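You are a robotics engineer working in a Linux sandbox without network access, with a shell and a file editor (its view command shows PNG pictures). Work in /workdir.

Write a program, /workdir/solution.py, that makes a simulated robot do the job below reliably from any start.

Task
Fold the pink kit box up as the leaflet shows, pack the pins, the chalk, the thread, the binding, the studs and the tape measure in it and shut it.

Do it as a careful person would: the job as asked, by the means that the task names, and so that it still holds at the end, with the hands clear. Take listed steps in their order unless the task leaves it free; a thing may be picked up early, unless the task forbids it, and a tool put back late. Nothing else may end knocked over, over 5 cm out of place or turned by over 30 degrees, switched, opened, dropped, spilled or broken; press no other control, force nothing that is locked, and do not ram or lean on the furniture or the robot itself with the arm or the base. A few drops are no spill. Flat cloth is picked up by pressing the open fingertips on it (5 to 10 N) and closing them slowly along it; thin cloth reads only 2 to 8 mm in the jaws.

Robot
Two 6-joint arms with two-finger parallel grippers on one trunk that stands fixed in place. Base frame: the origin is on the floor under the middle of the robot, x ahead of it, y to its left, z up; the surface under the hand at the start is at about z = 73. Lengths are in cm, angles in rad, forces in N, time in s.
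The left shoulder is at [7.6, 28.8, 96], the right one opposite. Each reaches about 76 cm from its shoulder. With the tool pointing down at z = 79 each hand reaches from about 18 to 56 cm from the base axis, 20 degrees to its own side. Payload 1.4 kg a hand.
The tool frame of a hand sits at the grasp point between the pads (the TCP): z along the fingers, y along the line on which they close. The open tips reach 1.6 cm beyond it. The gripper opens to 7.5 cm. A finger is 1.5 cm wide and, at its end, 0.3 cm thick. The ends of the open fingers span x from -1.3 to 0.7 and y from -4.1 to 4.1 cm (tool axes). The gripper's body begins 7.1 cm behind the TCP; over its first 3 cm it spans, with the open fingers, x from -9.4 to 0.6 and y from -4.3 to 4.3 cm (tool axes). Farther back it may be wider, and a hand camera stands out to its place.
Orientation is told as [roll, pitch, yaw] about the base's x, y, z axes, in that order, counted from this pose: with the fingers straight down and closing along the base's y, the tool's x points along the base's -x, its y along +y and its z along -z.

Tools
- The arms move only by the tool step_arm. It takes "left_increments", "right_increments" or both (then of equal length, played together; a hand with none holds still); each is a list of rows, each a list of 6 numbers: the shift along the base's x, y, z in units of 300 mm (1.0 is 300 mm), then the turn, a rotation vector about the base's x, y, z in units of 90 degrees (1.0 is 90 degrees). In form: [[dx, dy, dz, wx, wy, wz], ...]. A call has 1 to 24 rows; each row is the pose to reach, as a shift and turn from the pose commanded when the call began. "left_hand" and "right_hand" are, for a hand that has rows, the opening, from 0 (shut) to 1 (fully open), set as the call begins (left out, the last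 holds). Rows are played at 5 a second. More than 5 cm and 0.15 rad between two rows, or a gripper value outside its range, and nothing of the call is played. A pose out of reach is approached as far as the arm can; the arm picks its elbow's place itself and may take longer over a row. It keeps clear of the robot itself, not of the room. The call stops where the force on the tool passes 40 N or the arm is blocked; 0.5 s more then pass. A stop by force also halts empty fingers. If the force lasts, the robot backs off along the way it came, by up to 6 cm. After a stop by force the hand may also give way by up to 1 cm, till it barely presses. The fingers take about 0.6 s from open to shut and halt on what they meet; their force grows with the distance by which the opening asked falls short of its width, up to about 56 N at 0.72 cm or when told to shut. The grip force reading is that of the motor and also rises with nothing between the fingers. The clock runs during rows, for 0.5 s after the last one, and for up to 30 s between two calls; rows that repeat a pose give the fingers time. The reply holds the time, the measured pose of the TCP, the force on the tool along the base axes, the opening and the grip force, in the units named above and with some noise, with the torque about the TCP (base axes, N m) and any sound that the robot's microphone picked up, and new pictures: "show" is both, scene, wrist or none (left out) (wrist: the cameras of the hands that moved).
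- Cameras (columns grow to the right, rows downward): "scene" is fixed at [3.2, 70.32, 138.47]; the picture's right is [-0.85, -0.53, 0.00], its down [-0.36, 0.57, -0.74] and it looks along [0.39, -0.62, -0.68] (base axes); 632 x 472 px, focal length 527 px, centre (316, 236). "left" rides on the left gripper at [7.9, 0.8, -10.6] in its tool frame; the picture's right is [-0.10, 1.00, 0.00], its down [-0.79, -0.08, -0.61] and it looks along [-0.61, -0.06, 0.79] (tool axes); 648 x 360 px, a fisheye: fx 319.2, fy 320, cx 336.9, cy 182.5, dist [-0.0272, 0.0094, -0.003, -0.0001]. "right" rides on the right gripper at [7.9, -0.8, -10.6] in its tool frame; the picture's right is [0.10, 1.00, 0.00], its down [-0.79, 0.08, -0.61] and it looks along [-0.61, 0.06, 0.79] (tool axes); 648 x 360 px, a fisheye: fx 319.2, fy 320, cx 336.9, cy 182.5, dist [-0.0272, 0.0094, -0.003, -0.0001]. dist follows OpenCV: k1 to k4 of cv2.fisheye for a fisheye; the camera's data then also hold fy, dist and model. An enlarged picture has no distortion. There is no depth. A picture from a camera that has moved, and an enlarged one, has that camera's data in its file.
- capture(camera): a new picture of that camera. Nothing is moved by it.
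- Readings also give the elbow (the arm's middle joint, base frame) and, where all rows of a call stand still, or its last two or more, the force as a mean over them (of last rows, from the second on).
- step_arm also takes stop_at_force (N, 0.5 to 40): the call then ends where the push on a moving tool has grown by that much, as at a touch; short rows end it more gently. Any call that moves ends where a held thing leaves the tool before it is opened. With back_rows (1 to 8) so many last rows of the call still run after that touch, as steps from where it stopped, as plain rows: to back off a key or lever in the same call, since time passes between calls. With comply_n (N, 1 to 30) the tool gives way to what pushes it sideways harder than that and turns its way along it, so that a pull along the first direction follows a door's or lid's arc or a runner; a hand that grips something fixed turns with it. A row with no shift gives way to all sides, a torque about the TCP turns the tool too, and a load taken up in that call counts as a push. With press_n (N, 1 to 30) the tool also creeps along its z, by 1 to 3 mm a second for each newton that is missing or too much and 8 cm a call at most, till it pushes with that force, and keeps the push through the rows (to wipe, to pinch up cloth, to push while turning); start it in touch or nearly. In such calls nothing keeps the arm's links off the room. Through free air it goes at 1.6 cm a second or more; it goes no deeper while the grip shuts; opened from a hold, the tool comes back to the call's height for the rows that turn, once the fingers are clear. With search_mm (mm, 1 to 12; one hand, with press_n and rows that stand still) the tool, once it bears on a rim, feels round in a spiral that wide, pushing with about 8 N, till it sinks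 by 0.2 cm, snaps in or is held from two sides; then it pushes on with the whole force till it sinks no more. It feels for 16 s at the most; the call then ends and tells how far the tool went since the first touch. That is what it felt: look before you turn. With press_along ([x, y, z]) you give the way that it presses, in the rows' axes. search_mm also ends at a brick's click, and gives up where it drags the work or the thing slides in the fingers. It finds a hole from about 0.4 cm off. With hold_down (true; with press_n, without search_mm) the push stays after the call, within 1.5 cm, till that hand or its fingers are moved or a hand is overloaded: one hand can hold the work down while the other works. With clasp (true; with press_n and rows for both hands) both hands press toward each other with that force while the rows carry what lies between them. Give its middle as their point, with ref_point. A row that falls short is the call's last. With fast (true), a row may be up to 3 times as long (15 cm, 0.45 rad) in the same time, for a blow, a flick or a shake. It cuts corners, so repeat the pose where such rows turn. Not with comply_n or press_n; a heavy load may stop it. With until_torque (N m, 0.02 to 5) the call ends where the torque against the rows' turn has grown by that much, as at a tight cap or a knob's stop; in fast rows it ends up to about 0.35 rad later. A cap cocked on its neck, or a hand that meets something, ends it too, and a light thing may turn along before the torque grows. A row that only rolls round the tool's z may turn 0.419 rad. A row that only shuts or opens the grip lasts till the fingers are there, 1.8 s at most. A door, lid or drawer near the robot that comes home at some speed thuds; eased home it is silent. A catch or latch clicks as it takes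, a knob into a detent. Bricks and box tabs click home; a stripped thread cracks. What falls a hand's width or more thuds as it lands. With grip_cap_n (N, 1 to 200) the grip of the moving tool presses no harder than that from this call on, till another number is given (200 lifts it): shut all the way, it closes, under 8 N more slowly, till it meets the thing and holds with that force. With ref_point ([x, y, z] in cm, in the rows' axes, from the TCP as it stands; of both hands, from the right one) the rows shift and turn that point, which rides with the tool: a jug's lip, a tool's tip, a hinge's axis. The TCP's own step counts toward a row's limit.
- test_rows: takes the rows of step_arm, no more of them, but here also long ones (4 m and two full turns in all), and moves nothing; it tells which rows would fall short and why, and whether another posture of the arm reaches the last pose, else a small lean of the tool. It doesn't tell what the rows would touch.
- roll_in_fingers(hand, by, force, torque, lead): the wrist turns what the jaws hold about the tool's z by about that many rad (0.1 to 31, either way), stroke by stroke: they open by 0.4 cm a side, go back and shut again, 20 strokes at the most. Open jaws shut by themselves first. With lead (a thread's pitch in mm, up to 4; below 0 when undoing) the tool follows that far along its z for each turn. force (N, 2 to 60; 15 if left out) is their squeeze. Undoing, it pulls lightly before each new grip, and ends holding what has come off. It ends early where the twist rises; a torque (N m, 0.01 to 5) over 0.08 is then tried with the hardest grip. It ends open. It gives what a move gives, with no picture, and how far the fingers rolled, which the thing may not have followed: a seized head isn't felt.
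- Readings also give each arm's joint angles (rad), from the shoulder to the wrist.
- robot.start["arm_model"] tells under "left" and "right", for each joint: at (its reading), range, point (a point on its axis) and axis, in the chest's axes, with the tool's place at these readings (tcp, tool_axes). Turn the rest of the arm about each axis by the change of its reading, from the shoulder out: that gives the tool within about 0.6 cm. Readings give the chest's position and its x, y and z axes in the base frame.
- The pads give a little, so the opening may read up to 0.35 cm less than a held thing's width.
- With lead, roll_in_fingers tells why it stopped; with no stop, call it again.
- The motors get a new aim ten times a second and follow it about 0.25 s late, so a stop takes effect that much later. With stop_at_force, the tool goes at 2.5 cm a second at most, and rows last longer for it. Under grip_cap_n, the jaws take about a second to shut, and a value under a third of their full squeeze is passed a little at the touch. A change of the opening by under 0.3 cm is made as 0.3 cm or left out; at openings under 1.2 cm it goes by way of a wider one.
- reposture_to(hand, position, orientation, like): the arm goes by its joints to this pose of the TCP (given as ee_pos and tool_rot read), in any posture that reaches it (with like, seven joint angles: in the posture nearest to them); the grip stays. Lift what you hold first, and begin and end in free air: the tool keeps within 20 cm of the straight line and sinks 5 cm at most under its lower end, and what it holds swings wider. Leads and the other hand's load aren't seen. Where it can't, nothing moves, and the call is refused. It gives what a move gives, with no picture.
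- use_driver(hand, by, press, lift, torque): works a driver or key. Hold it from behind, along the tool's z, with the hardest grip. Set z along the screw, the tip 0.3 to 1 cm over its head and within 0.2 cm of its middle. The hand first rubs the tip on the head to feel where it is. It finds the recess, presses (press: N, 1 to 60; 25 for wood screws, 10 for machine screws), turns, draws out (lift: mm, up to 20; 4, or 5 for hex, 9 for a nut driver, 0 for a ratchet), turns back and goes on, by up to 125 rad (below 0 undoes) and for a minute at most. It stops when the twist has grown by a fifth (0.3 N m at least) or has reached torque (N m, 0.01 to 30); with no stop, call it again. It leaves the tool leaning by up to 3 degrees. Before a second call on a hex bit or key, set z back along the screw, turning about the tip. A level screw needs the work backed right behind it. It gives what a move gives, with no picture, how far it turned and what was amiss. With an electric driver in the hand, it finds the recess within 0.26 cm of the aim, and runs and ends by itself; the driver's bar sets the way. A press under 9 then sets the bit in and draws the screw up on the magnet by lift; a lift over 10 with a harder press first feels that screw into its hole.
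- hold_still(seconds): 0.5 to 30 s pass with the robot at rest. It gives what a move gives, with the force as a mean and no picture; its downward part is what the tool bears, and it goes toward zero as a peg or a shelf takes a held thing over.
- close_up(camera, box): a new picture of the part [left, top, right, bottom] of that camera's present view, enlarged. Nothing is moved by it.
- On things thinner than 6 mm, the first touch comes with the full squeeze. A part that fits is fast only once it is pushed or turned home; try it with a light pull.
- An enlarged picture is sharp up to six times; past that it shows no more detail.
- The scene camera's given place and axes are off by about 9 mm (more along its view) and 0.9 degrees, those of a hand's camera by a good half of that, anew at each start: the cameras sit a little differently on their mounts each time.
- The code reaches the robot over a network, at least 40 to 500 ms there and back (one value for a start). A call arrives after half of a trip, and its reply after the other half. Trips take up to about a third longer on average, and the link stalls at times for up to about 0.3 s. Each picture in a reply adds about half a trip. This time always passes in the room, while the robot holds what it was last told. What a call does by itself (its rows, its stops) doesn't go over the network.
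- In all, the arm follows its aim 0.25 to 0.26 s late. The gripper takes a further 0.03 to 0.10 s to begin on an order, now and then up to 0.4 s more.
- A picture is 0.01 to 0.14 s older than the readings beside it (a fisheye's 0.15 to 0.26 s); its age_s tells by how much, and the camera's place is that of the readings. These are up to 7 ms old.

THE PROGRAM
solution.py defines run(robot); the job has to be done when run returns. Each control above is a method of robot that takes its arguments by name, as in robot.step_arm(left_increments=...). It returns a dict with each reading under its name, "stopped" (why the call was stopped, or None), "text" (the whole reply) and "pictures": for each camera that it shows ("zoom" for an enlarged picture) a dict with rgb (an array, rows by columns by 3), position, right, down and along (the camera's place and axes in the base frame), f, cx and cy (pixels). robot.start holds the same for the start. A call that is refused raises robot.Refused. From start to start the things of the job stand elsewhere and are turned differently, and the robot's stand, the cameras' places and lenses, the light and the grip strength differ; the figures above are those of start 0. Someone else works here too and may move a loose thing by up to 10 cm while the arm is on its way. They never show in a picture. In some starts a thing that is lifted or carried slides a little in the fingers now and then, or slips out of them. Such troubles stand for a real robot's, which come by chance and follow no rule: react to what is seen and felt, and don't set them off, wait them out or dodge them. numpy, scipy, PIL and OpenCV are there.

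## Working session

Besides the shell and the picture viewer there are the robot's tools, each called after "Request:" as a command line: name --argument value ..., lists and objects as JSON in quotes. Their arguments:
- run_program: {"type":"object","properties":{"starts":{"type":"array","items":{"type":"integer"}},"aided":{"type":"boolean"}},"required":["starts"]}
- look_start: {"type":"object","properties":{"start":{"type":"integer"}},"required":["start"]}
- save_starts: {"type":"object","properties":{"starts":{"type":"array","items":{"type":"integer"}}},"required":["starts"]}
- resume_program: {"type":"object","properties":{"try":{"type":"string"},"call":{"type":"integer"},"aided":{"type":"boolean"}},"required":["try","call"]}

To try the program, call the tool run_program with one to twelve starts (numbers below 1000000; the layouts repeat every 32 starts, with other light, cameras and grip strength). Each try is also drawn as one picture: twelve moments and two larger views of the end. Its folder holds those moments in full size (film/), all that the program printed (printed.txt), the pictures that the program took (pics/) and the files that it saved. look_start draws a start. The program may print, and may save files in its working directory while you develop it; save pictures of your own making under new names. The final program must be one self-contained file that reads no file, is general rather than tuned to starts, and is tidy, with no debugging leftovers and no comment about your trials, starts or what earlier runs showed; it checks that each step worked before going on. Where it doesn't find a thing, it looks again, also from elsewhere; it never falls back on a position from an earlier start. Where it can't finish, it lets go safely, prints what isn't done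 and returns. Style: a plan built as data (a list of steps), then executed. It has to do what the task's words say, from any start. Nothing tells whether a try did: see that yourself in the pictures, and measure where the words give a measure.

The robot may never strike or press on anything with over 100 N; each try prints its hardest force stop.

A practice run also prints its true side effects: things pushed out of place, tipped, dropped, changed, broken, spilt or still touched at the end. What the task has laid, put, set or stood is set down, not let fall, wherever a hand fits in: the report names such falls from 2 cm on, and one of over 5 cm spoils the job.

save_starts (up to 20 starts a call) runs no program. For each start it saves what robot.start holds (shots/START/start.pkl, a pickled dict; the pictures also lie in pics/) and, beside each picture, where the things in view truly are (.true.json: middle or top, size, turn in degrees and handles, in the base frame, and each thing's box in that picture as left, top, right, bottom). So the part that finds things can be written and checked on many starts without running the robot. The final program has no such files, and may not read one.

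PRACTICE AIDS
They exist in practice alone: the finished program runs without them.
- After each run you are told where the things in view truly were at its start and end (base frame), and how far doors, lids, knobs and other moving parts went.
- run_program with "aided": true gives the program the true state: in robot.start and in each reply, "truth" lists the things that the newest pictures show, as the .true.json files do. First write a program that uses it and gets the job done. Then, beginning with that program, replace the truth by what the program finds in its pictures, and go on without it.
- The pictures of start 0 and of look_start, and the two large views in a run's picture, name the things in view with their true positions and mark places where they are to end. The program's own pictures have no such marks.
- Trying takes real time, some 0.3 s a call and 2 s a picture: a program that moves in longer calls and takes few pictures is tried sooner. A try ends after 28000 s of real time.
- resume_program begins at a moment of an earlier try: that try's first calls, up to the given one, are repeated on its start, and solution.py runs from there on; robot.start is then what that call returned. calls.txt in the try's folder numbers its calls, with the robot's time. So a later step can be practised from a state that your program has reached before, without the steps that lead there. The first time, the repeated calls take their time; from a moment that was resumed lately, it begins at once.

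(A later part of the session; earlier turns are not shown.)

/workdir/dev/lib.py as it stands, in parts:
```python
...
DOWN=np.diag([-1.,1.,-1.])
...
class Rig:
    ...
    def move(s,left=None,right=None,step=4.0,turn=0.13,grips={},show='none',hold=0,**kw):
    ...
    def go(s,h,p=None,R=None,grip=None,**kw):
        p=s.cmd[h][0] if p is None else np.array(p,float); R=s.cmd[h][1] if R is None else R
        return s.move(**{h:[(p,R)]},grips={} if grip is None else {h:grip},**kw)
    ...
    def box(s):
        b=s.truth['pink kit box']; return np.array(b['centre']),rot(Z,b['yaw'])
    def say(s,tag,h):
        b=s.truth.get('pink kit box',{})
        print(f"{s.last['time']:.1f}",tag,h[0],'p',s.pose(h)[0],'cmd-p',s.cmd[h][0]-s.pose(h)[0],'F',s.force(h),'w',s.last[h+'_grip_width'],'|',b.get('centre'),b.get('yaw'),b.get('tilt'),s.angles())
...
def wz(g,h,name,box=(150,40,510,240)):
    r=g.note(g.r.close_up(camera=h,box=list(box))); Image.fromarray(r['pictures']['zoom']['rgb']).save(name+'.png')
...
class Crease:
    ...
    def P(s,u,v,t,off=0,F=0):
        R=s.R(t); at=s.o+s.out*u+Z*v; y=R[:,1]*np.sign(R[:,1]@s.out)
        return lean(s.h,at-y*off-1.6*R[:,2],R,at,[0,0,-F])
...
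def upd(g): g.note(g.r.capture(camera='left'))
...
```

```bash
cd /workdir; ls; ls dev; cat dev/lib.py
```

```text
dev
geo.py
ortho.py
pics
runs
shots
solution.py
start0
blank.npy
e1.py
e2.py
e3.py
e4.py
e5.py
e6.py
e7.py
lib.py
mk.sh
r1.py
r2.py
r3.py
r4.py
t_ik.py
tile.py
vis.py
import numpy as np, cv2, pickle
from PIL import Image
from scipy.spatial.transform import Rotation as Rot
np.set_printoptions(precision=2,suppress=True,linewidth=200)
DOWN=np.diag([-1.,1.,-1.])
Z=np.array([0,0,1.])
def unit(v):
    v=np.asarray(v,float); return v/np.linalg.norm(v)
def rot(axis,deg): return Rot.from_rotvec(unit(axis)*np.radians(deg)).as_matrix()
def rv(R): return Rot.from_matrix(R).as_rotvec()
def frame(z,x):
    z=unit(z); x=np.asarray(x,float); x=unit(x-z*(x@z)); return np.stack([x,np.cross(z,x),z],1)
class Rig:
    def __init__(s,robot):
        s.r=robot; s.last=robot.start; s.cmd={}; s.truth={}; s.log=[]
        s.note(robot.start)
        for h in('left','right'): s.cmd[h]=s.pose(h)
    def note(s,r):
        for t in r.get('truth',[]): s.truth[t['name'].replace('pink kit box ','')]=dict(t,at=r.get('time'))
        if 'left_ee_pos' in r: s.last=r
        return r
    def pose(s,h):
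        return np.array(s.last[h+'_ee_pos']),Rot.from_euler('xyz',s.last[h+'_tool_rot']).as_matrix()@DOWN
    def force(s,h): return np.array(s.last.get(h+'_mean force',s.last[h+'_wrist_force']))
    def move(s,left=None,right=None,step=4.0,turn=0.13,grips={},show='none',hold=0,**kw):
        ways={h:w for h,w in(('left',left),('right',right)) if w is not None}
        n=max(len(w) for w in ways.values())
        rows={h:[] for h in ways}; cur={h:s.cmd[h] for h in ways}
        for i in range(n):
            tg={h:w[min(i,len(w)-1)] for h,w in ways.items()}
            k=max(max(np.linalg.norm(tg[h][0]-cur[h][0])/step,np.linalg.norm(rv(tg[h][1]@cur[h][1].T))/turn) for h in ways)
            k=max(1,int(np.ceil(k)))
            for h in ways:
                w=rv(tg[h][1]@cur[h][1].T)
                for j in range(1,k+1): rows[h].append((cur[h][0]+(tg[h][0]-cur[h][0])*j/k,Rot.from_rotvec(w*j/k).as_matrix()@cur[h][1]))
            cur=tg
        for h in ways: rows[h]+=[rows[h][-1]]*hold
        N=len(next(iter(rows.values())))
        for h in ways:
            m=[margin(h,*x) for x in rows[h]]
            if min(m)<0.02: print('LIMIT',h,rows[h][int(np.argmin(m))][0],ik(h,*rows[h][int(np.argmin(m))]))
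        for a in range(0,N,24):
            args=dict(kw)
            for h in ways:
                p0,R0=s.cmd[h]
                args[h+'_increments']=[[float(v) for v in np.r_[(p-p0)/30,rv(R@R0.T)/(np.pi/2)]] for p,R in rows[h][a:a+24]]
                if h in grips: args[h+'_hand']=grips[h]
            r=s.note(s.r.step_arm(show=show if a+24>=N else 'none',**args))
            if r['stopped']:
                print('STOP',r['stopped'])
                for h in ways: s.cmd[h]=s.pose(h)
                return r
            for h in ways: s.cmd[h]=rows[h][a:a+24][-1]
            s.log.append((dict(s.cmd),{k:v for k,v in r.items() if k not in('pictures','text')})); pickle.dump(s.log,open('log.pkl','wb'))
            if 'short' in r['text']: print([l for l in r['text'].split('\n') if 'short' in l])
        return r
    def go(s,h,p=None,R=None,grip=None,**kw):
        p=s.cmd[h][0] if p is None else np.array(p,float); R=s.cmd[h][1] if R is None else R
        return s.move(**{h:[(p,R)]},grips={} if grip is None else {h:grip},**kw)
    def zoom(s,P,size,name=None,cam='scene'):
        p=s.r.start['pictures']['scene'] if cam=='scene' else None
        q=np.array(P)-p['position']; d=q@p['along']
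        u=p['cx']+p['f']*q@p['right']/d; v=p['cy']+p['f']*q@p['down']/d
        w=min(315,p['f']*size/2/d); hh=min(235,w*.75)
        u=np.clip(u,w,632-w); v=np.clip(v,hh,472-hh)
        r=s.note(s.r.close_up(camera='scene',box=[int(u-w),int(v-hh),int(u+w),int(v+hh)]))
        z=r['pictures']['zoom']
        if name: Image.fromarray(z['rgb']).save(name+'.png')
        return z
    def angles(s):
        return ' '.join(f"{''.join(w[0] for w in k.split())}={t['now']:.0f}" for k,t in s.truth.items() if 'now' in t and abs(t['now'])>0.5)
    def box(s):
        b=s.truth['pink kit box']; return np.array(b['centre']),rot(Z,b['yaw'])
    def say(s,tag,h):
        b=s.truth.get('pink kit box',{})
        print(f"{s.last['time']:.1f}",tag,h[0],'p',s.pose(h)[0],'cmd-p',s.cmd[h][0]-s.pose(h)[0],'F',s.force(h),'w',s.last[h+'_grip_width'],'|',b.get('centre'),b.get('yaw'),b.get('tilt'),s.angles())
LIM=np.array([[-2.58,3.02],[-1.536,2.059],[0.035,3.054],[-1.536,1.536],[0.035,3.107],[-2.059,2.059]])
def ik(h,p,R):
    sg=1 if h=='left' else -1
    W=p-16.65*R[:,2]-4.35*R[:,0]-[6,30*sg,96]
    a=np.arctan2(W[1],W[0]); e=np.array([np.cos(a),np.sin(a),0]); n=np.cross(Z,e)
    z=R[:,2]; u=unit(z-n*(z@n)); q=W-7.4*u; r,zz=q@e-2.0,q[2]; D=np.hypot(r,zz)
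    L1,L2=26.4,25.22
    if D>L1+L2-.01: return np.full(6,9.)+D-L1-L2
    up=np.arctan2(zz,r)+np.arccos((L1*L1+D*D-L2*L2)/(2*L1*D))
    fo=np.arctan2(zz-L1*np.sin(up),r-L1*np.cos(up)); pu=np.arctan2(u[2],u@e)
    if pu>1.6: pu-=2*np.pi
    x0=np.cross(n,u); y0=np.cross(z,x0)
    return np.array([-sg*a,np.pi/2-up,0.24+up-fo,fo-pu-0.24,np.pi/2+sg*np.arcsin(z@n),-sg*np.arctan2(R[:,0]@y0,R[:,0]@x0)])
def margin(h,p,R):
    q=ik(h,np.asarray(p,float),R); return np.minimum(q-LIM[:,0],LIM[:,1]-q).min()
def wz(g,h,name,box=(150,40,510,240)):
    r=g.note(g.r.close_up(camera=h,box=list(box))); Image.fromarray(r['pictures']['zoom']['rgb']).save(name+'.png')
def chain(h,q):
    sg=1 if h=='left' else -1
    a=-sg*q[0]; e=np.array([np.cos(a),np.sin(a),0]); n=np.cross(Z,e)
    d=lambda t:e*np.cos(t)+Z*np.sin(t)
    up=np.pi/2-q[1]; fo=up+.24-q[2]; pu=fo-.24-q[3]; b=sg*(q[4]-np.pi/2); r=-sg*q[5]
    P1=np.array([6,30*sg,96.]); P2=P1+2*e; P3=P2+26.4*d(up); P4=P3+25.22*d(fo); u=d(pu); P5=P4+7.4*u
    z=u*np.cos(b)+n*np.sin(b); x0=np.cross(n,u); y0=np.cross(z,x0); x=x0*np.cos(r)+y0*np.sin(r)
    R=np.stack([x,np.cross(z,x),z],1); p=P5+16.65*z+4.35*x
    return p,R,np.array([P1,P2,P3,P4,P5,P5]),np.array([-sg*Z,n,n,n,-sg*x0,-sg*z])
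def jac(h,q,at=None):
    p,R,P,A=chain(h,q); p=p if at is None else at
    return np.vstack([np.cross(A,(p-P)/100).T,A.T])
KP=np.array([80,80,80,10,10,10.])
def lean(h,p,R,at,F):
    q=ik(h,p,R); return chain(h,q+jac(h,q,at)[:3].T@np.array(F,float)/KP)[:2]
class Crease:
    def __init__(s,h,o,out,cam):
        s.h,s.o,s.out,s.cam=h,np.array(o,float),unit(out),unit(cam)
    def R(s,t):
        t=np.radians(t); return frame(-Z*np.cos(t)-s.out*np.sin(t),s.cam)
    def P(s,u,v,t,off=0,F=0):
        R=s.R(t); at=s.o+s.out*u+Z*v; y=R[:,1]*np.sign(R[:,1]@s.out)
        return lean(s.h,at-y*off-1.6*R[:,2],R,at,[0,0,-F])
def pinch(g,k,L,roll=42):
    h=k.h; w=min(7.5,L+1.4)
    g.move(**{h:[k.P(-.7,4,4,-w/2)]},grips={h:w/7.5},hold=1)
    g.move(**{h:[k.P(-.7,1.2,4,-w/2),k.P(-.7,.3,4,-w/2),k.P(-.7,.3,4,-w/2,20)]},step=.6,hold=1)
    g.move(**{h:[k.P(-.5,.3,4,-L/2,20)]},step=.4,hold=5,grips={h:0},grip_cap_n=8); g.say('squeeze',h)
    g.move(**{h:[k.P(-.2,.3,t,-L/2,20) for t in range(0,-roll-1,-3)]},hold=1); g.say('rolled',h)
    g.move(**{h:[k.P(-.2,.3,-roll,-L/2-.8,15)]},hold=3,grips={h:(L+1.5)/7.5}); g.say('let',h)
def facefold(g,k,L,to,t0=38,r=1.5):
    h=k.h
    def Q(t,F=0,r=r): a=np.radians(90-t); return k.P(r*np.cos(a),.15+r*np.sin(a),t,0,F)
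    g.move(**{h:[k.P(3,5,0),Q(t0,r=L+2)]})
    g.move(**{h:[Q(t0,r=L+2)]},grips={h:.6},hold=1)
    g.move(**{h:[Q(t0,r=r+.6)]},step=1,hold=1); g.say('straddle',h)
    g.move(**{h:[Q(t0)]},grips={h:0},grip_cap_n=20,hold=6); g.say('grip',h)
    g.move(**{h:[Q(t,2) for t in np.linspace(t0,90-to,16)]},hold=1); g.say('over',h)
    g.move(**{h:[Q(t,2) for t in np.linspace(90-to,0,5)]},hold=1); g.say('back',h)
    g.move(**{h:[Q(0)]},grips={h:.6},hold=2); g.say('open',h)
    g.move(**{h:[Q(0,r=L+3)]}); g.say('clear',h)
def hold(g,h,at,R,F=18):
    p=at-1.6*R[:,2]
    g.move(**{h:[(p+[0,0,6],R)]},grips={h:0}); g.move(**{h:[(p+[0,0,1.2],R)]})
    g.move(**{h:[(p,R),lean(h,p,R,at,[0,0,-F])]},step=.5,hold=1)
def arc(k,r,a0,a1,t0,t1,off=.45):
    n=max(2,int(abs(a1-a0)/9)+1)
    return [k.P(r*np.cos(a)+off*np.sin(a),max(.15,.15+r*np.sin(a)-off*np.cos(a)),t) for a,t in zip(np.radians(np.linspace(a0,a1,n)),np.linspace(t0,t1,n))]
def upd(g): g.note(g.r.capture(camera='left'))
def ramp(k,L,a0,a1,w=7.5,T=([0,45,90,150],[45,40,15,0]),D=([15,40,90],[1.,1.5,1.5])):
    out=[]
    for a in np.linspace(a0,a1,max(2,int(abs(a1-a0)/7)+1)):
        t=np.interp(a,*T); d=np.interp(a,*D); ar=np.radians(a); tr=np.radians(t)
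        if a<90-t: u,v=L*np.cos(ar)-d*np.sin(tr),L*np.sin(ar)-d*np.cos(tr)
        else: u,v=(L-d)*np.cos(ar)+.15*np.sin(ar),.15+(L-d)*np.sin(ar)-.15*np.cos(ar)
        out.append(k.P(u,max(v,.35),t,w/2))
    return out
```

```bash
cd /workdir; cat dev/vis.py; cat dev/r3.py; cat dev/mk.sh; cat dev/tile.py; cat dev/e7.py
```

```text
def project(cam,P):
    q=P-cam['position']; x,y,z=q@cam['right'],q@cam['down'],q@cam['along']
    if cam.get('model')=='fisheye':
        r=np.hypot(x,y)+1e-9; t=np.arctan2(r,z); k=cam['dist']; t2=t*t
        s=t*(1+t2*(k[0]+t2*(k[1]+t2*(k[2]+t2*k[3]))))/r
        s=np.where(t<1.15,s,1e3)
        return np.stack([cam['cx']+cam['f']*x*s,cam['cy']+cam['fy']*y*s],-1)
    z=np.maximum(z,1e-3)
    return np.stack([cam['cx']+cam['f']*x/z,cam['cy']+cam['f']*y/z],-1)
HALF=[(0,-18.26),(4.1,-18.26),(4.28,-18.55),(7.48,-18.55),(7.66,-18.26),(10.15,-18.26),(10.35,-13.8),(14.35,-13.8),(15.29,-11.75),(15.29,-7.85),(15.47,-7.85),(15.47,7.85),(15.28,7.85),(15.28,11.35),(14.28,13.33),(10.95,13.33),(10.9,13.67),(11.79,14.12),(12.61,15.04),(13.41,16.27),(14.22,17.96),(14.22,25.95),(10.33,27.48),(10.27,28.22),(9.72,28.24),(8.58,32.14),(0,32.14)]
OUTLINE=np.array(HALF[1:-1]+[(-x,y) for x,y in HALF[-2:0:-1]])
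def samples(poly,step=.5):
    P,N=[],[]
    for a,b in zip(poly,np.roll(poly,-1,0)):
        L=np.linalg.norm(b-a)
        if L<1.2: continue
        d=(b-a)/L
        for t in np.linspace(.3,L-.3,max(1,int(L/step))): P.append(a+d*t); N.append([d[1],-d[0]])
    return np.array(P),np.array(N)
def chroma(rgb):
    f=np.log(cv2.GaussianBlur(rgb.astype('f4'),(0,0),.7)+6)
    return f[...,0]-f[...,1],f[...,2]-f[...,1]
def moved(cam,x,about):
    R=Rot.from_rotvec(x[3:]).as_matrix(); c=dict(cam)
    c['position']=about+R@(cam['position']-about)+x[:3]
    for k in('right','down','along'): c[k]=R@cam[k]
    return c
from lib import *
exec(open('vis.py').read())
import glob,sys
from scipy.optimize import least_squares
from scipy.ndimage import map_coordinates
def fit(cam,c,B,tcp,dbg=None):
    a,b=chroma(cam['rgb']); sc=b+0.6*a
    p,n=samples(OUTLINE); P=np.c_[p,np.full(len(p),.15)]@B.T+c; N=np.c_[n,np.zeros(len(p))]@B.T
    x=np.zeros(6)
    for W in(40,25,12,6,4,4):
        cm=moved(cam,x,tcp); u=project(cm,P); t=project(cm,P+.1*np.cross(Z,N))-u; nn=np.c_[t[:,1],-t[:,0]]; nn/=np.linalg.norm(nn,axis=1)[:,None]+1e-9
        nn*=np.sign(((project(cm,P+.1*N)-u)*nn).sum(1))[:,None]
        s=np.arange(-W-3,W+3.1,.5); Q=u[:,None]+nn[:,None]*s[None,:,None]
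        f=lambda im:map_coordinates(im,[Q[...,1],Q[...,0]],order=1,cval=np.nan)
        S,A,Bb=f(sc),f(a),f(b)
        gr=S[:,3:-9]*0+S[:,4:-8]-S[:,8:-4]
        ok=(A[:,:-12]>.28)&(Bb[:,:-12]>-.15)&(Bb[:,12:]<-.22)
        gr=np.where(ok&np.isfinite(gr),gr,0); k=gr.argmax(1); good=gr.max(1)>.15
        m=Q[np.arange(len(k)),k+6]
        def res(x): return np.r_[((project(moved(cam,x,tcp),P[good])-m[good])*nn[good]).sum(1),x[:3]/3,x[3:]/.2]
        r=least_squares(res,x,loss='cauchy',f_scale=max(.5,W/8)); x=r.x
    if dbg is not None:
        im=cam['rgb'].copy()
        for q in project(moved(cam,x,tcp),P): cv2.circle(im,(int(q[0]),int(q[1])),1,(0,255,0),-1)
        for q in project(cam,P): cv2.circle(im,(int(q[0]),int(q[1])),1,(0,0,255),-1)
        dbg.append(im)
    return x,good.sum(),np.median(abs(r.fun))
if __name__=='__main__':
    d=sorted(glob.glob('/workdir/runs/*'))[-1]
    out,c,B=pickle.load(open(d+'/ww.pkl','rb')); dbg=[]
    for r in out:
        tcp=np.array(r['left_ee_pos']); x,n,e=fit(r['pictures']['left'],c,B,tcp,dbg); print(tcp,'dp',x[:3],'dr',np.degrees(x[3:]),n,round(e,2))
    Image.fromarray(np.vstack([np.hstack(dbg[i:i+3]) for i in(0,3,6)])).resize((1458,810)).save('/tmp/a.png')
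#!/bin/bash
cd /workdir/dev; cat lib.py "$@" > ../solution.py
import sys,glob
from PIL import Image,ImageDraw
d=sorted(glob.glob('/workdir/runs/*'))[-1] if len(sys.argv)<2 or sys.argv[1]=='-' else glob.glob('/workdir/runs/'+sys.argv[1]+'*')[0]
pat=sys.argv[2] if len(sys.argv)>2 else 'z*.png'
cols=int(sys.argv[3]) if len(sys.argv)>3 else 3
w=int(sys.argv[4]) if len(sys.argv)>4 else 500
fs=sorted(glob.glob(d+'/'+pat))
if len(sys.argv)>5: fs=eval('fs['+sys.argv[5]+']')
ims=[Image.open(f) for f in fs]
ims=[i.resize((w,int(i.height*w/i.width))) for i in ims]
h=max(i.height for i in ims)
W=Image.new('RGB',(cols*w,h*((len(ims)+cols-1)//cols)))
for i,m in enumerate(ims):
    ImageDraw.Draw(m).text((3,3),fs[i].split('/')[-1][:-4],fill=(0,255,0))
    W.paste(m,((i%cols)*w,(i//cols)*h))
W.save('/tmp/a.png'); print(d,len(fs))
def run(robot):
    g=Rig(robot); c,B=g.box(); c[2]=73.0
    g.go('right',[25,-35,100.],DOWN)
    k=Crease('left',c+B@[-10.65,0,0],B@[-1,0,0],B@[0,-1,0])
    pinch(g,k,4.82)
    g.move(left=[k.P(2,7,-20),k.P(7,4,45,3.75)],grips={'left':1})
    c,B=g.box(); c[2]=73.0; k.o=c+B@[-10.65,0,0]
    hold(g,'right',c+B@[9,0,.3],rot(Z,55)@rot([0,1,0],-25)@DOWN)
    g.move(left=[k.P(6,.5,45,3.75),k.P(4.5,.5,45,3.75)],step=.7); wz(g,'left','z0')
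    a=15
    for to,wait in((60,0),(90,0),(90,0),(90,20),(120,0),(120,10),(150,0),(170,0),(170,10)):
        g.move(left=ramp(k,4.82,a,to),hold=2)
        if wait: robot.hold_still(seconds=wait)
        upd(g); s=g.angles(),g.force('left')
        a=max(15,to*.5-15)
        g.move(left=ramp(k,4.82,to,a),hold=2); upd(g); print(to,wait,s,'->',g.angles())
    robot.hold_still(seconds=30); upd(g); print(g.angles())
```

View /workdir/start0/pics/000_scene.png

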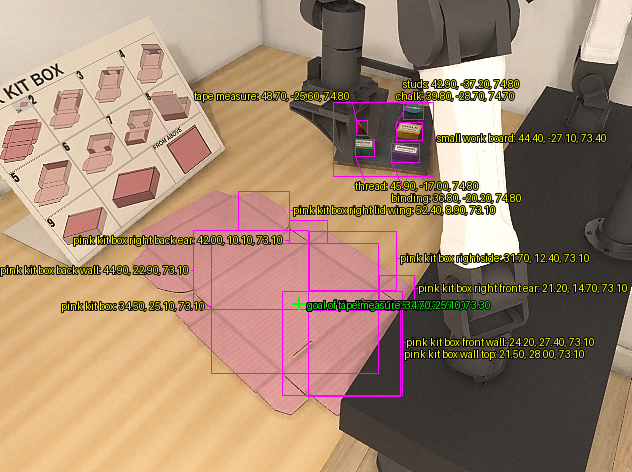

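```bash
cd /workdir; ls shots/28 shots/28/pics; python3 -c "
import json,glob
for f in glob.glob('shots/28/pics/*scene*.true.json'):
    d=json.load(open(f))
    for t in (d if isinstance(d,list) else d.get('things',d)): print(t)
"; ls runs; ls runs/001*/ runs/002*/; ls pics | head -30
```

```text
shots/28:
pics
start.pkl

shots/28/pics:
000_left.json
000_left.png
000_left.true.json
000_right.json
000_right.png
000_right.true.json
000_scene.json
000_scene.png
000_scene.true.json
{'name': 'pink kit box', 'centre': [32.7, 8.0, 73.1], 'size': [21.3, 16.3, 0.3], 'yaw': -87.0, 'tilt': 0, 'foot_top_z': [73.0, 73.3], 'box': [368, 260, 474, 381]}
{'name': 'pins', 'centre': [40.3, -15.1, 74.8], 'size': [5.4, 3.6, 1.8], 'yaw': -32.0, 'tilt': 0, 'foot_top_z': [73.9, 75.7], 'box': [393, 197, 424, 224]}
{'name': 'pink kit box inside', 'top': [32.9, 8.1, 73.3], 'size': [18.6, 12.6], 'yaw': -87.0}
{'name': 'chalk', 'centre': [42.8, -28.0, 74.7], 'size': [5.0, 4.0, 1.7], 'yaw': -42.0, 'tilt': 0, 'foot_top_z': [73.9, 75.6], 'box': [395, 156, 423, 180]}
{'name': 'thread', 'centre': [29.7, -29.7, 74.8], 'size': [5.6, 3.8, 1.9], 'yaw': -28.0, 'tilt': 0, 'foot_top_z': [73.9, 75.8]}
{'name': 'binding', 'centre': [37.5, -35.3, 74.8], 'size': [5.4, 3.4, 1.8], 'yaw': -39.0, 'tilt': 0, 'foot_top_z': [73.9, 75.7], 'box': [424, 141, 440, 158]}
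{'name': 'studs', 'centre': [48.1, -20.7, 74.8], 'size': [4.5, 4.5, 1.8], 'yaw': -36.0, 'tilt': 0, 'foot_top_z': [73.9, 75.7], 'box': [368, 175, 389, 195]}
{'name': 'tape measure', 'centre': [35.2, -22.5, 74.8], 'size': [5.2, 4.8, 1.8], 'yaw': -36.0, 'tilt': 0, 'foot_top_z': [73.9, 75.7], 'box': [428, 185, 452, 198]}
{'name': 'pink kit box front wall', 'centre': [22.2, 7.4, 73.1], 'moves': 'turns', 'axis': [-0.06, 1.0, 0.0], 'pivot': [24.6, 7.6, 73.1], 'now': -0.0, 'shut_open': [90.0, 0.0], 'box': [467, 277, 501, 388]}
{'name': 'pink kit box right front ear', 'centre': [22.8, -5.6, 73.1], 'handles': [[20.5, -5.3, 73.1]], 'moves': 'turns', 'axis': [-0.06, 1.0, 0.0], 'pivot': [25.7, -5.5, 73.1], 'now': -0.0, 'shut_open': [90.0, 0.0], 'box': [473, 258, 506, 282]}
{'name': 'small work board', 'centre': [38.9, -25.2, 73.4], 'size': [20.0, 28.0, 0.9], 'yaw': -36.0, 'tilt': 0, 'foot_top_z': [73.0, 73.9], 'box': [345, 136, 461, 242]}
{'name': 'pink kit box right side', 'centre': [33.5, -5.0, 73.1], 'moves': 'turns', 'axis': [-1.0, -0.06, 0.0], 'pivot': [33.3, -2.6, 73.1], 'now': 0.0, 'shut_open': [90.0, 0.0], 'box': [390, 243, 475, 277]}
{'name': 'pink kit box wall top', 'centre': [19.4, 7.3, 73.1], 'moves': 'turns', 'axis': [-0.06, 1.0, 0.0], 'pivot': [19.8, 7.3, 73.1], 'now': -0.0, 'shut_open': [90.0, 0.0], 'box': [498, 283, 505, 386]}
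{'name': 'pink kit box inner wall', 'centre': [16.7, 7.1, 73.1], 'handles': [[15.2, 7.0, 73.1]], 'moves': 'turns', 'axis': [-0.06, 1.0, 0.0], 'pivot': [19.1, 7.2, 73.1], 'now': -0.0, 'shut_open': [90.0, 0.0], 'box': [502, 284, 532, 391]}
{'name': 'pink kit box back wall', 'centre': [43.3, 8.7, 73.1], 'moves': 'turns', 'axis': [0.06, -1.0, 0.0], 'pivot': [40.9, 8.5, 73.1], 'now': -0.0, 'shut_open': [90.0, 0.0], 'box': [339, 256, 388, 358]}
{'name': 'pink kit box right back ear', 'centre': [44.0, -4.4, 73.1], 'handles': [[46.0, -3.8, 73.1]], 'moves': 'turns', 'axis': [0.06, -1.0, 0.0], 'pivot': [41.3, -4.6, 73.1], 'now': 0.0, 'shut_open': [90.0, 0.0], 'box': [362, 240, 394, 260]}
003_start7
004_start7
005_start6
006_start28
007_start28
008_start28
009_start28
010_start28
011_start28
012_start28
013_start28
014_start28
015_start28ls: cannot access 'runs/001*/': No such file or directory
ls: cannot access 'runs/002*/': No such file or directory
```

```bash
cd /workdir; ls runs/003*/ runs/004*/ runs/005*/ runs/005*/pics| head -80; python3 -c "
import json,glob
for s in (0,6,7,12):
  for f in glob.glob('shots/%d/pics/*scene*.true.json'%s):
    d=json.load(open(f))
    for t in (d if isinstance(d,list) else d.get('things',d)):
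        if 'shut_open' in t: print(s,t['name'],t['shut_open'],t.get('handles'))
"
```

```text
runs/003_start7/:
calls.txt
film
film.png
pics
printed.txt
solution.py
z0.png
z1.png
z2.png
z3.png
z4.png
z5.png
z6.png
z7.png
z8.png

runs/004_start7/:
calls.txt
film
film.png
pics
printed.txt
solution.py
z0.png
z1.png
z2.png
z3.png
z4.png
z5.png

runs/005_start6/:
calls.txt
film
film.png
pics
printed.txt
solution.py
ww.pkl
zz.pkl

runs/005_start6/pics:
000_left.json
000_left.png
000_right.json
000_right.png
000_scene.json
000_scene.png
002_scene.json
002_scene.png
003_zoom.json
003_zoom.png
004_zoom.json
004_zoom.png
005_zoom.json
005_zoom.png
006_zoom.json
006_zoom.png
007_zoom.json
007_zoom.png
008_zoom.json
008_zoom.png
009_zoom.json
009_zoom.png
010_zoom.json
010_zoom.png
011_left.json
011_left.png
013_left.json
013_left.png
014_left.json
014_left.png
015_left.json
015_left.png
017_left.json
017_left.png
018_left.json
018_left.png
020_left.json
020_left.png
0 pink kit box right side [90.0, 0.0] None
0 pink kit box right back ear [90.0, 0.0] [[44.1, 10.1, 73.1]]
0 pink kit box right front ear [90.0, 0.0] [[19.1, 15.6, 73.1]]
0 pink kit box back wall [90.0, 0.0] None
0 pink kit box right lid wing [90.0, 0.0] [[53.2, 7.3, 73.1]]
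0 pink kit box front wall [90.0, 0.0] None
0 pink kit box wall top [90.0, 0.0] None
6 pink kit box right front ear [90.0, 0.0] [[19.6, 10.1, 73.1]]
6 pink kit box right side [90.0, 0.0] None
6 pink kit box front wall [90.0, 0.0] None
6 pink kit box wall top [90.0, 0.0] None
6 pink kit box inner wall [90.0, 0.0] [[16.0, 23.0, 73.1]]
6 pink kit box right back ear [90.0, 0.0] [[45.2, 8.3, 73.1]]
6 pink kit box back wall [90.0, 0.0] None
7 pink kit box front wall [90.0, 0.0] None
7 pink kit box right side [90.0, 0.0] None
7 pink kit box right front ear [90.0, 0.0] [[21.6, -7.4, 73.1]]
7 pink kit box wall top [90.0, 0.0] None
7 pink kit box inner wall [90.0, 0.0] [[13.2, 3.0, 73.1]]
7 pink kit box back wall [90.0, 0.0] None
7 pink kit box right back ear [90.0, 0.0] [[45.8, 0.9, 73.1]]
12 pink kit box left front ear [90.0, 0.0] [[33.8, 9.1, 73.1]]
12 pink kit box left side [90.0, 0.0] None
12 pink kit box wall top [90.0, 0.0] None
12 pink kit box front wall [90.0, 0.0] None
12 pink kit box inner wall [90.0, 0.0] [[46.6, 7.0, 73.1]]
12 pink kit box left back ear [90.0, 0.0] [[28.7, 34.1, 73.1]]
12 pink kit box back wall [90.0, 0.0] None
```

```bash
cd /workdir/dev; python3 tile.py 003 'z*.png' 3 520
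```

```text
/workdir/runs/003_start7 9
```

View /tmp/a.png

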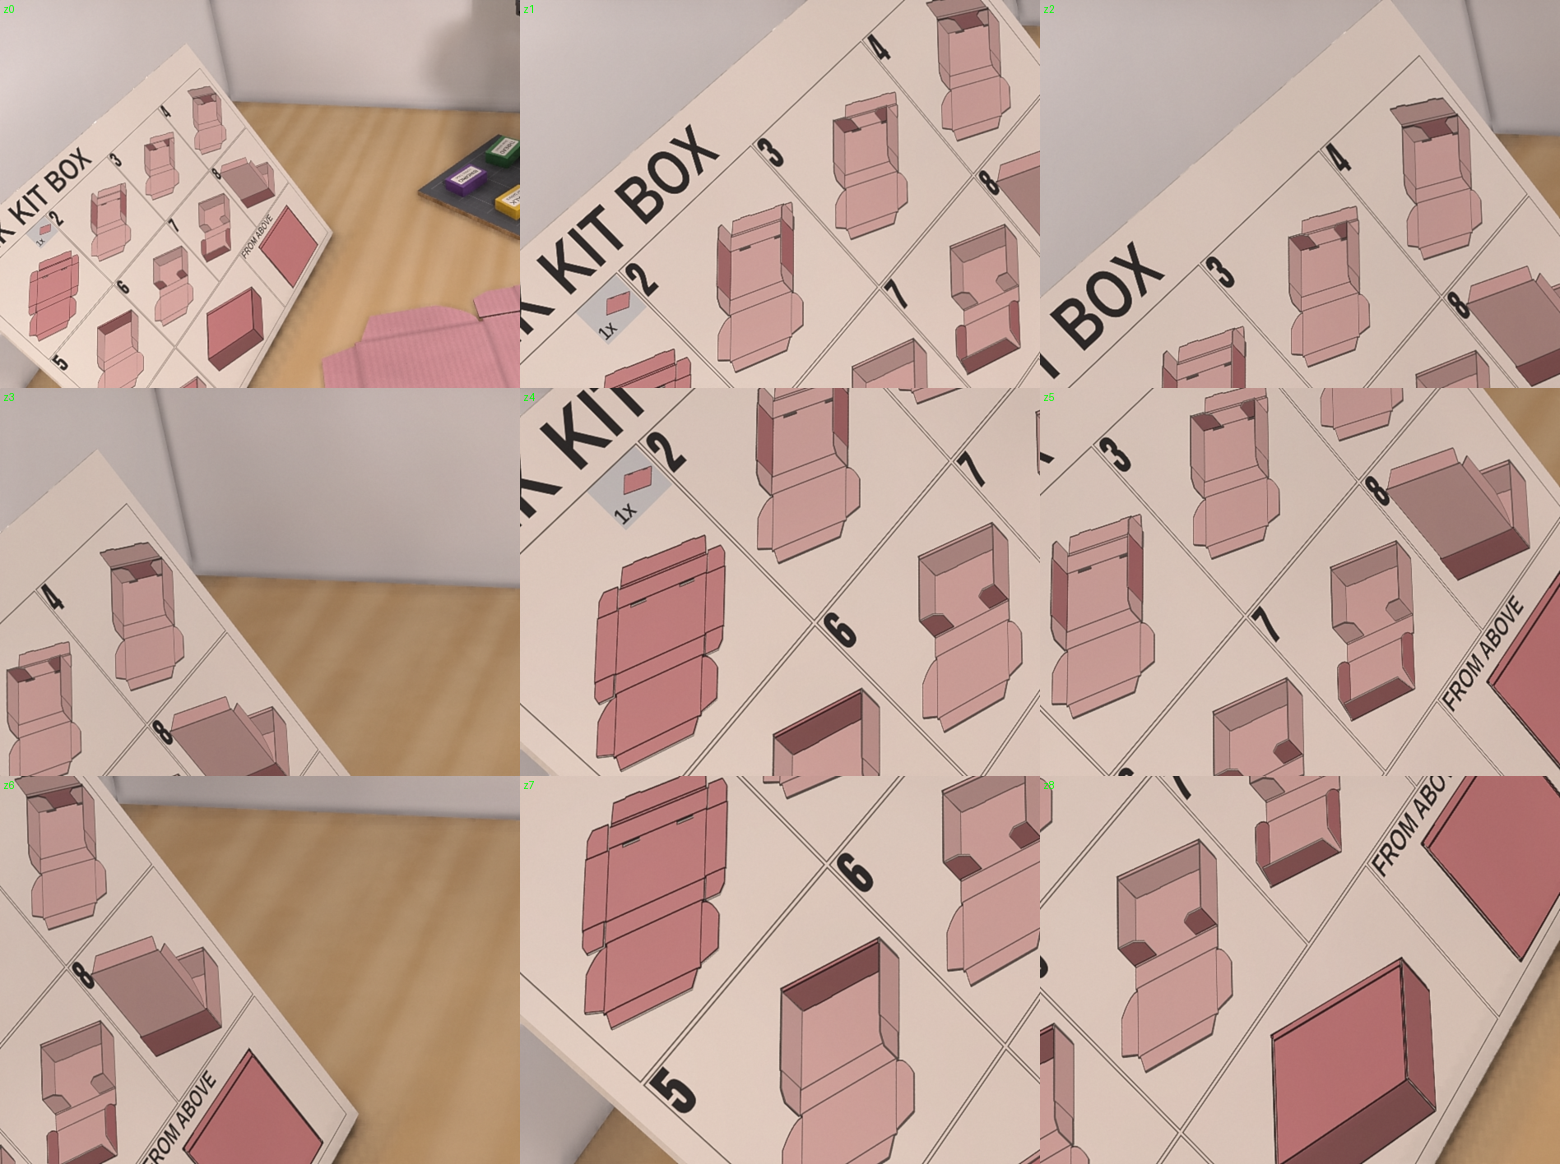

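```bash
cd /workdir/dev; cat >> lib.py <<'EOF'
def span(L,d,th,t):
    th,t=np.radians([th,t])
    if th-t<np.pi/2: return d*np.cos(t)+L*np.cos(th-t)+.15*np.sin(th-t)
    return (.15+d*np.sin(th)+.15*np.cos(th))/np.sin(th-t)
def stick(L,d,h,t):
    t=np.radians(t); return np.degrees(t+np.arcsin(np.clip((h+d*np.sin(t))/L,-1,1)))
def fold1(g,k,L,d,top=42,F=20,cap=8):
    h=k.h; w=min(7.5,L+d+.5)
    g.move(**{h:[k.P(-d,6,3,-w/2)]},grips={h:w/7.5},hold=1)
    g.move(**{h:[k.P(-d,1.2,3,-w/2)]})
    g.move(**{h:[k.P(-d,.3,3,-w/2),k.P(-d,.3,3,-w/2,F)]},step=.5,hold=1)
    g.move(**{h:[k.P(-d,.3,3,-(L+d)/2,F)]},step=.4,hold=5,grips={h:0},grip_cap_n=cap); g.say('squeeze',h)
    g.move(**{h:[k.P(-d,.3,-t,-span(L,d,stick(L,d,0,t),t)/2,F) for t in range(0,top+1,3)]},hold=1); upd(g); g.say('rolled',h)
    g.move(**{h:[k.P(-d,.3,-top,-3.75,F)]},hold=2,grips={h:1})
    g.move(**{h:[k.P(-d,.3,-t,-3.75,F) for t in np.linspace(top,2,8)]},hold=1); upd(g); g.say('let',h)
def fold2(g,k,L,d,rest,top=42,F=20,cap=12,ws=(3.2,2.2,1.3)):
    h=k.h; hh=L*np.sin(np.radians(rest-2))
    g.move(**{h:[k.P(-d,.3,-2,-span(L,d,rest,2)/2,F)]},hold=4,grips={h:4.2/7.5},grip_cap_n=cap); upd(g); g.say('squeeze',h)
    g.move(**{h:[k.P(-d,.3,-t,-max(4.2,span(L,d,stick(L,d,hh,t),t))/2,F) for t in np.linspace(2,top,12)]},hold=1); upd(g); g.say('rolled',h)
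    for w in ws:
        g.move(**{h:[k.P(-d,.3,-top,-w/2,F)]},step=.3,hold=2,grips={h:(w-.2)/7.5},grip_cap_n=25); upd(g); g.say('shut',h)
EOF
cat > e8.py <<'EOF'
def run(robot):
    g=Rig(robot); c,B=g.box(); c[2]=73.0
    g.go('right',[25,-35,100.],DOWN)
    k=Crease('left',c+B@[10.65,0,0],B@[1,0,0],B@[0,1,0])
    fold1(g,k,4.82,2.2); wz(g,'left','z0')
    fold2(g,k,4.82,2.2,g.truth['right side']['now']); wz(g,'left','z1')
    g.move(left=[k.P(-2.2,.3,-42,-3.75,20)],grips={'left':1},hold=2)
    g.move(left=[k.P(-3,1,-20,-3.75),k.P(-3,7,0,-3.75)]); upd(g); g.say('clear','left'); wz(g,'left','z2')
EOF
./mk.sh e8.py
```

```text
(no output)
```

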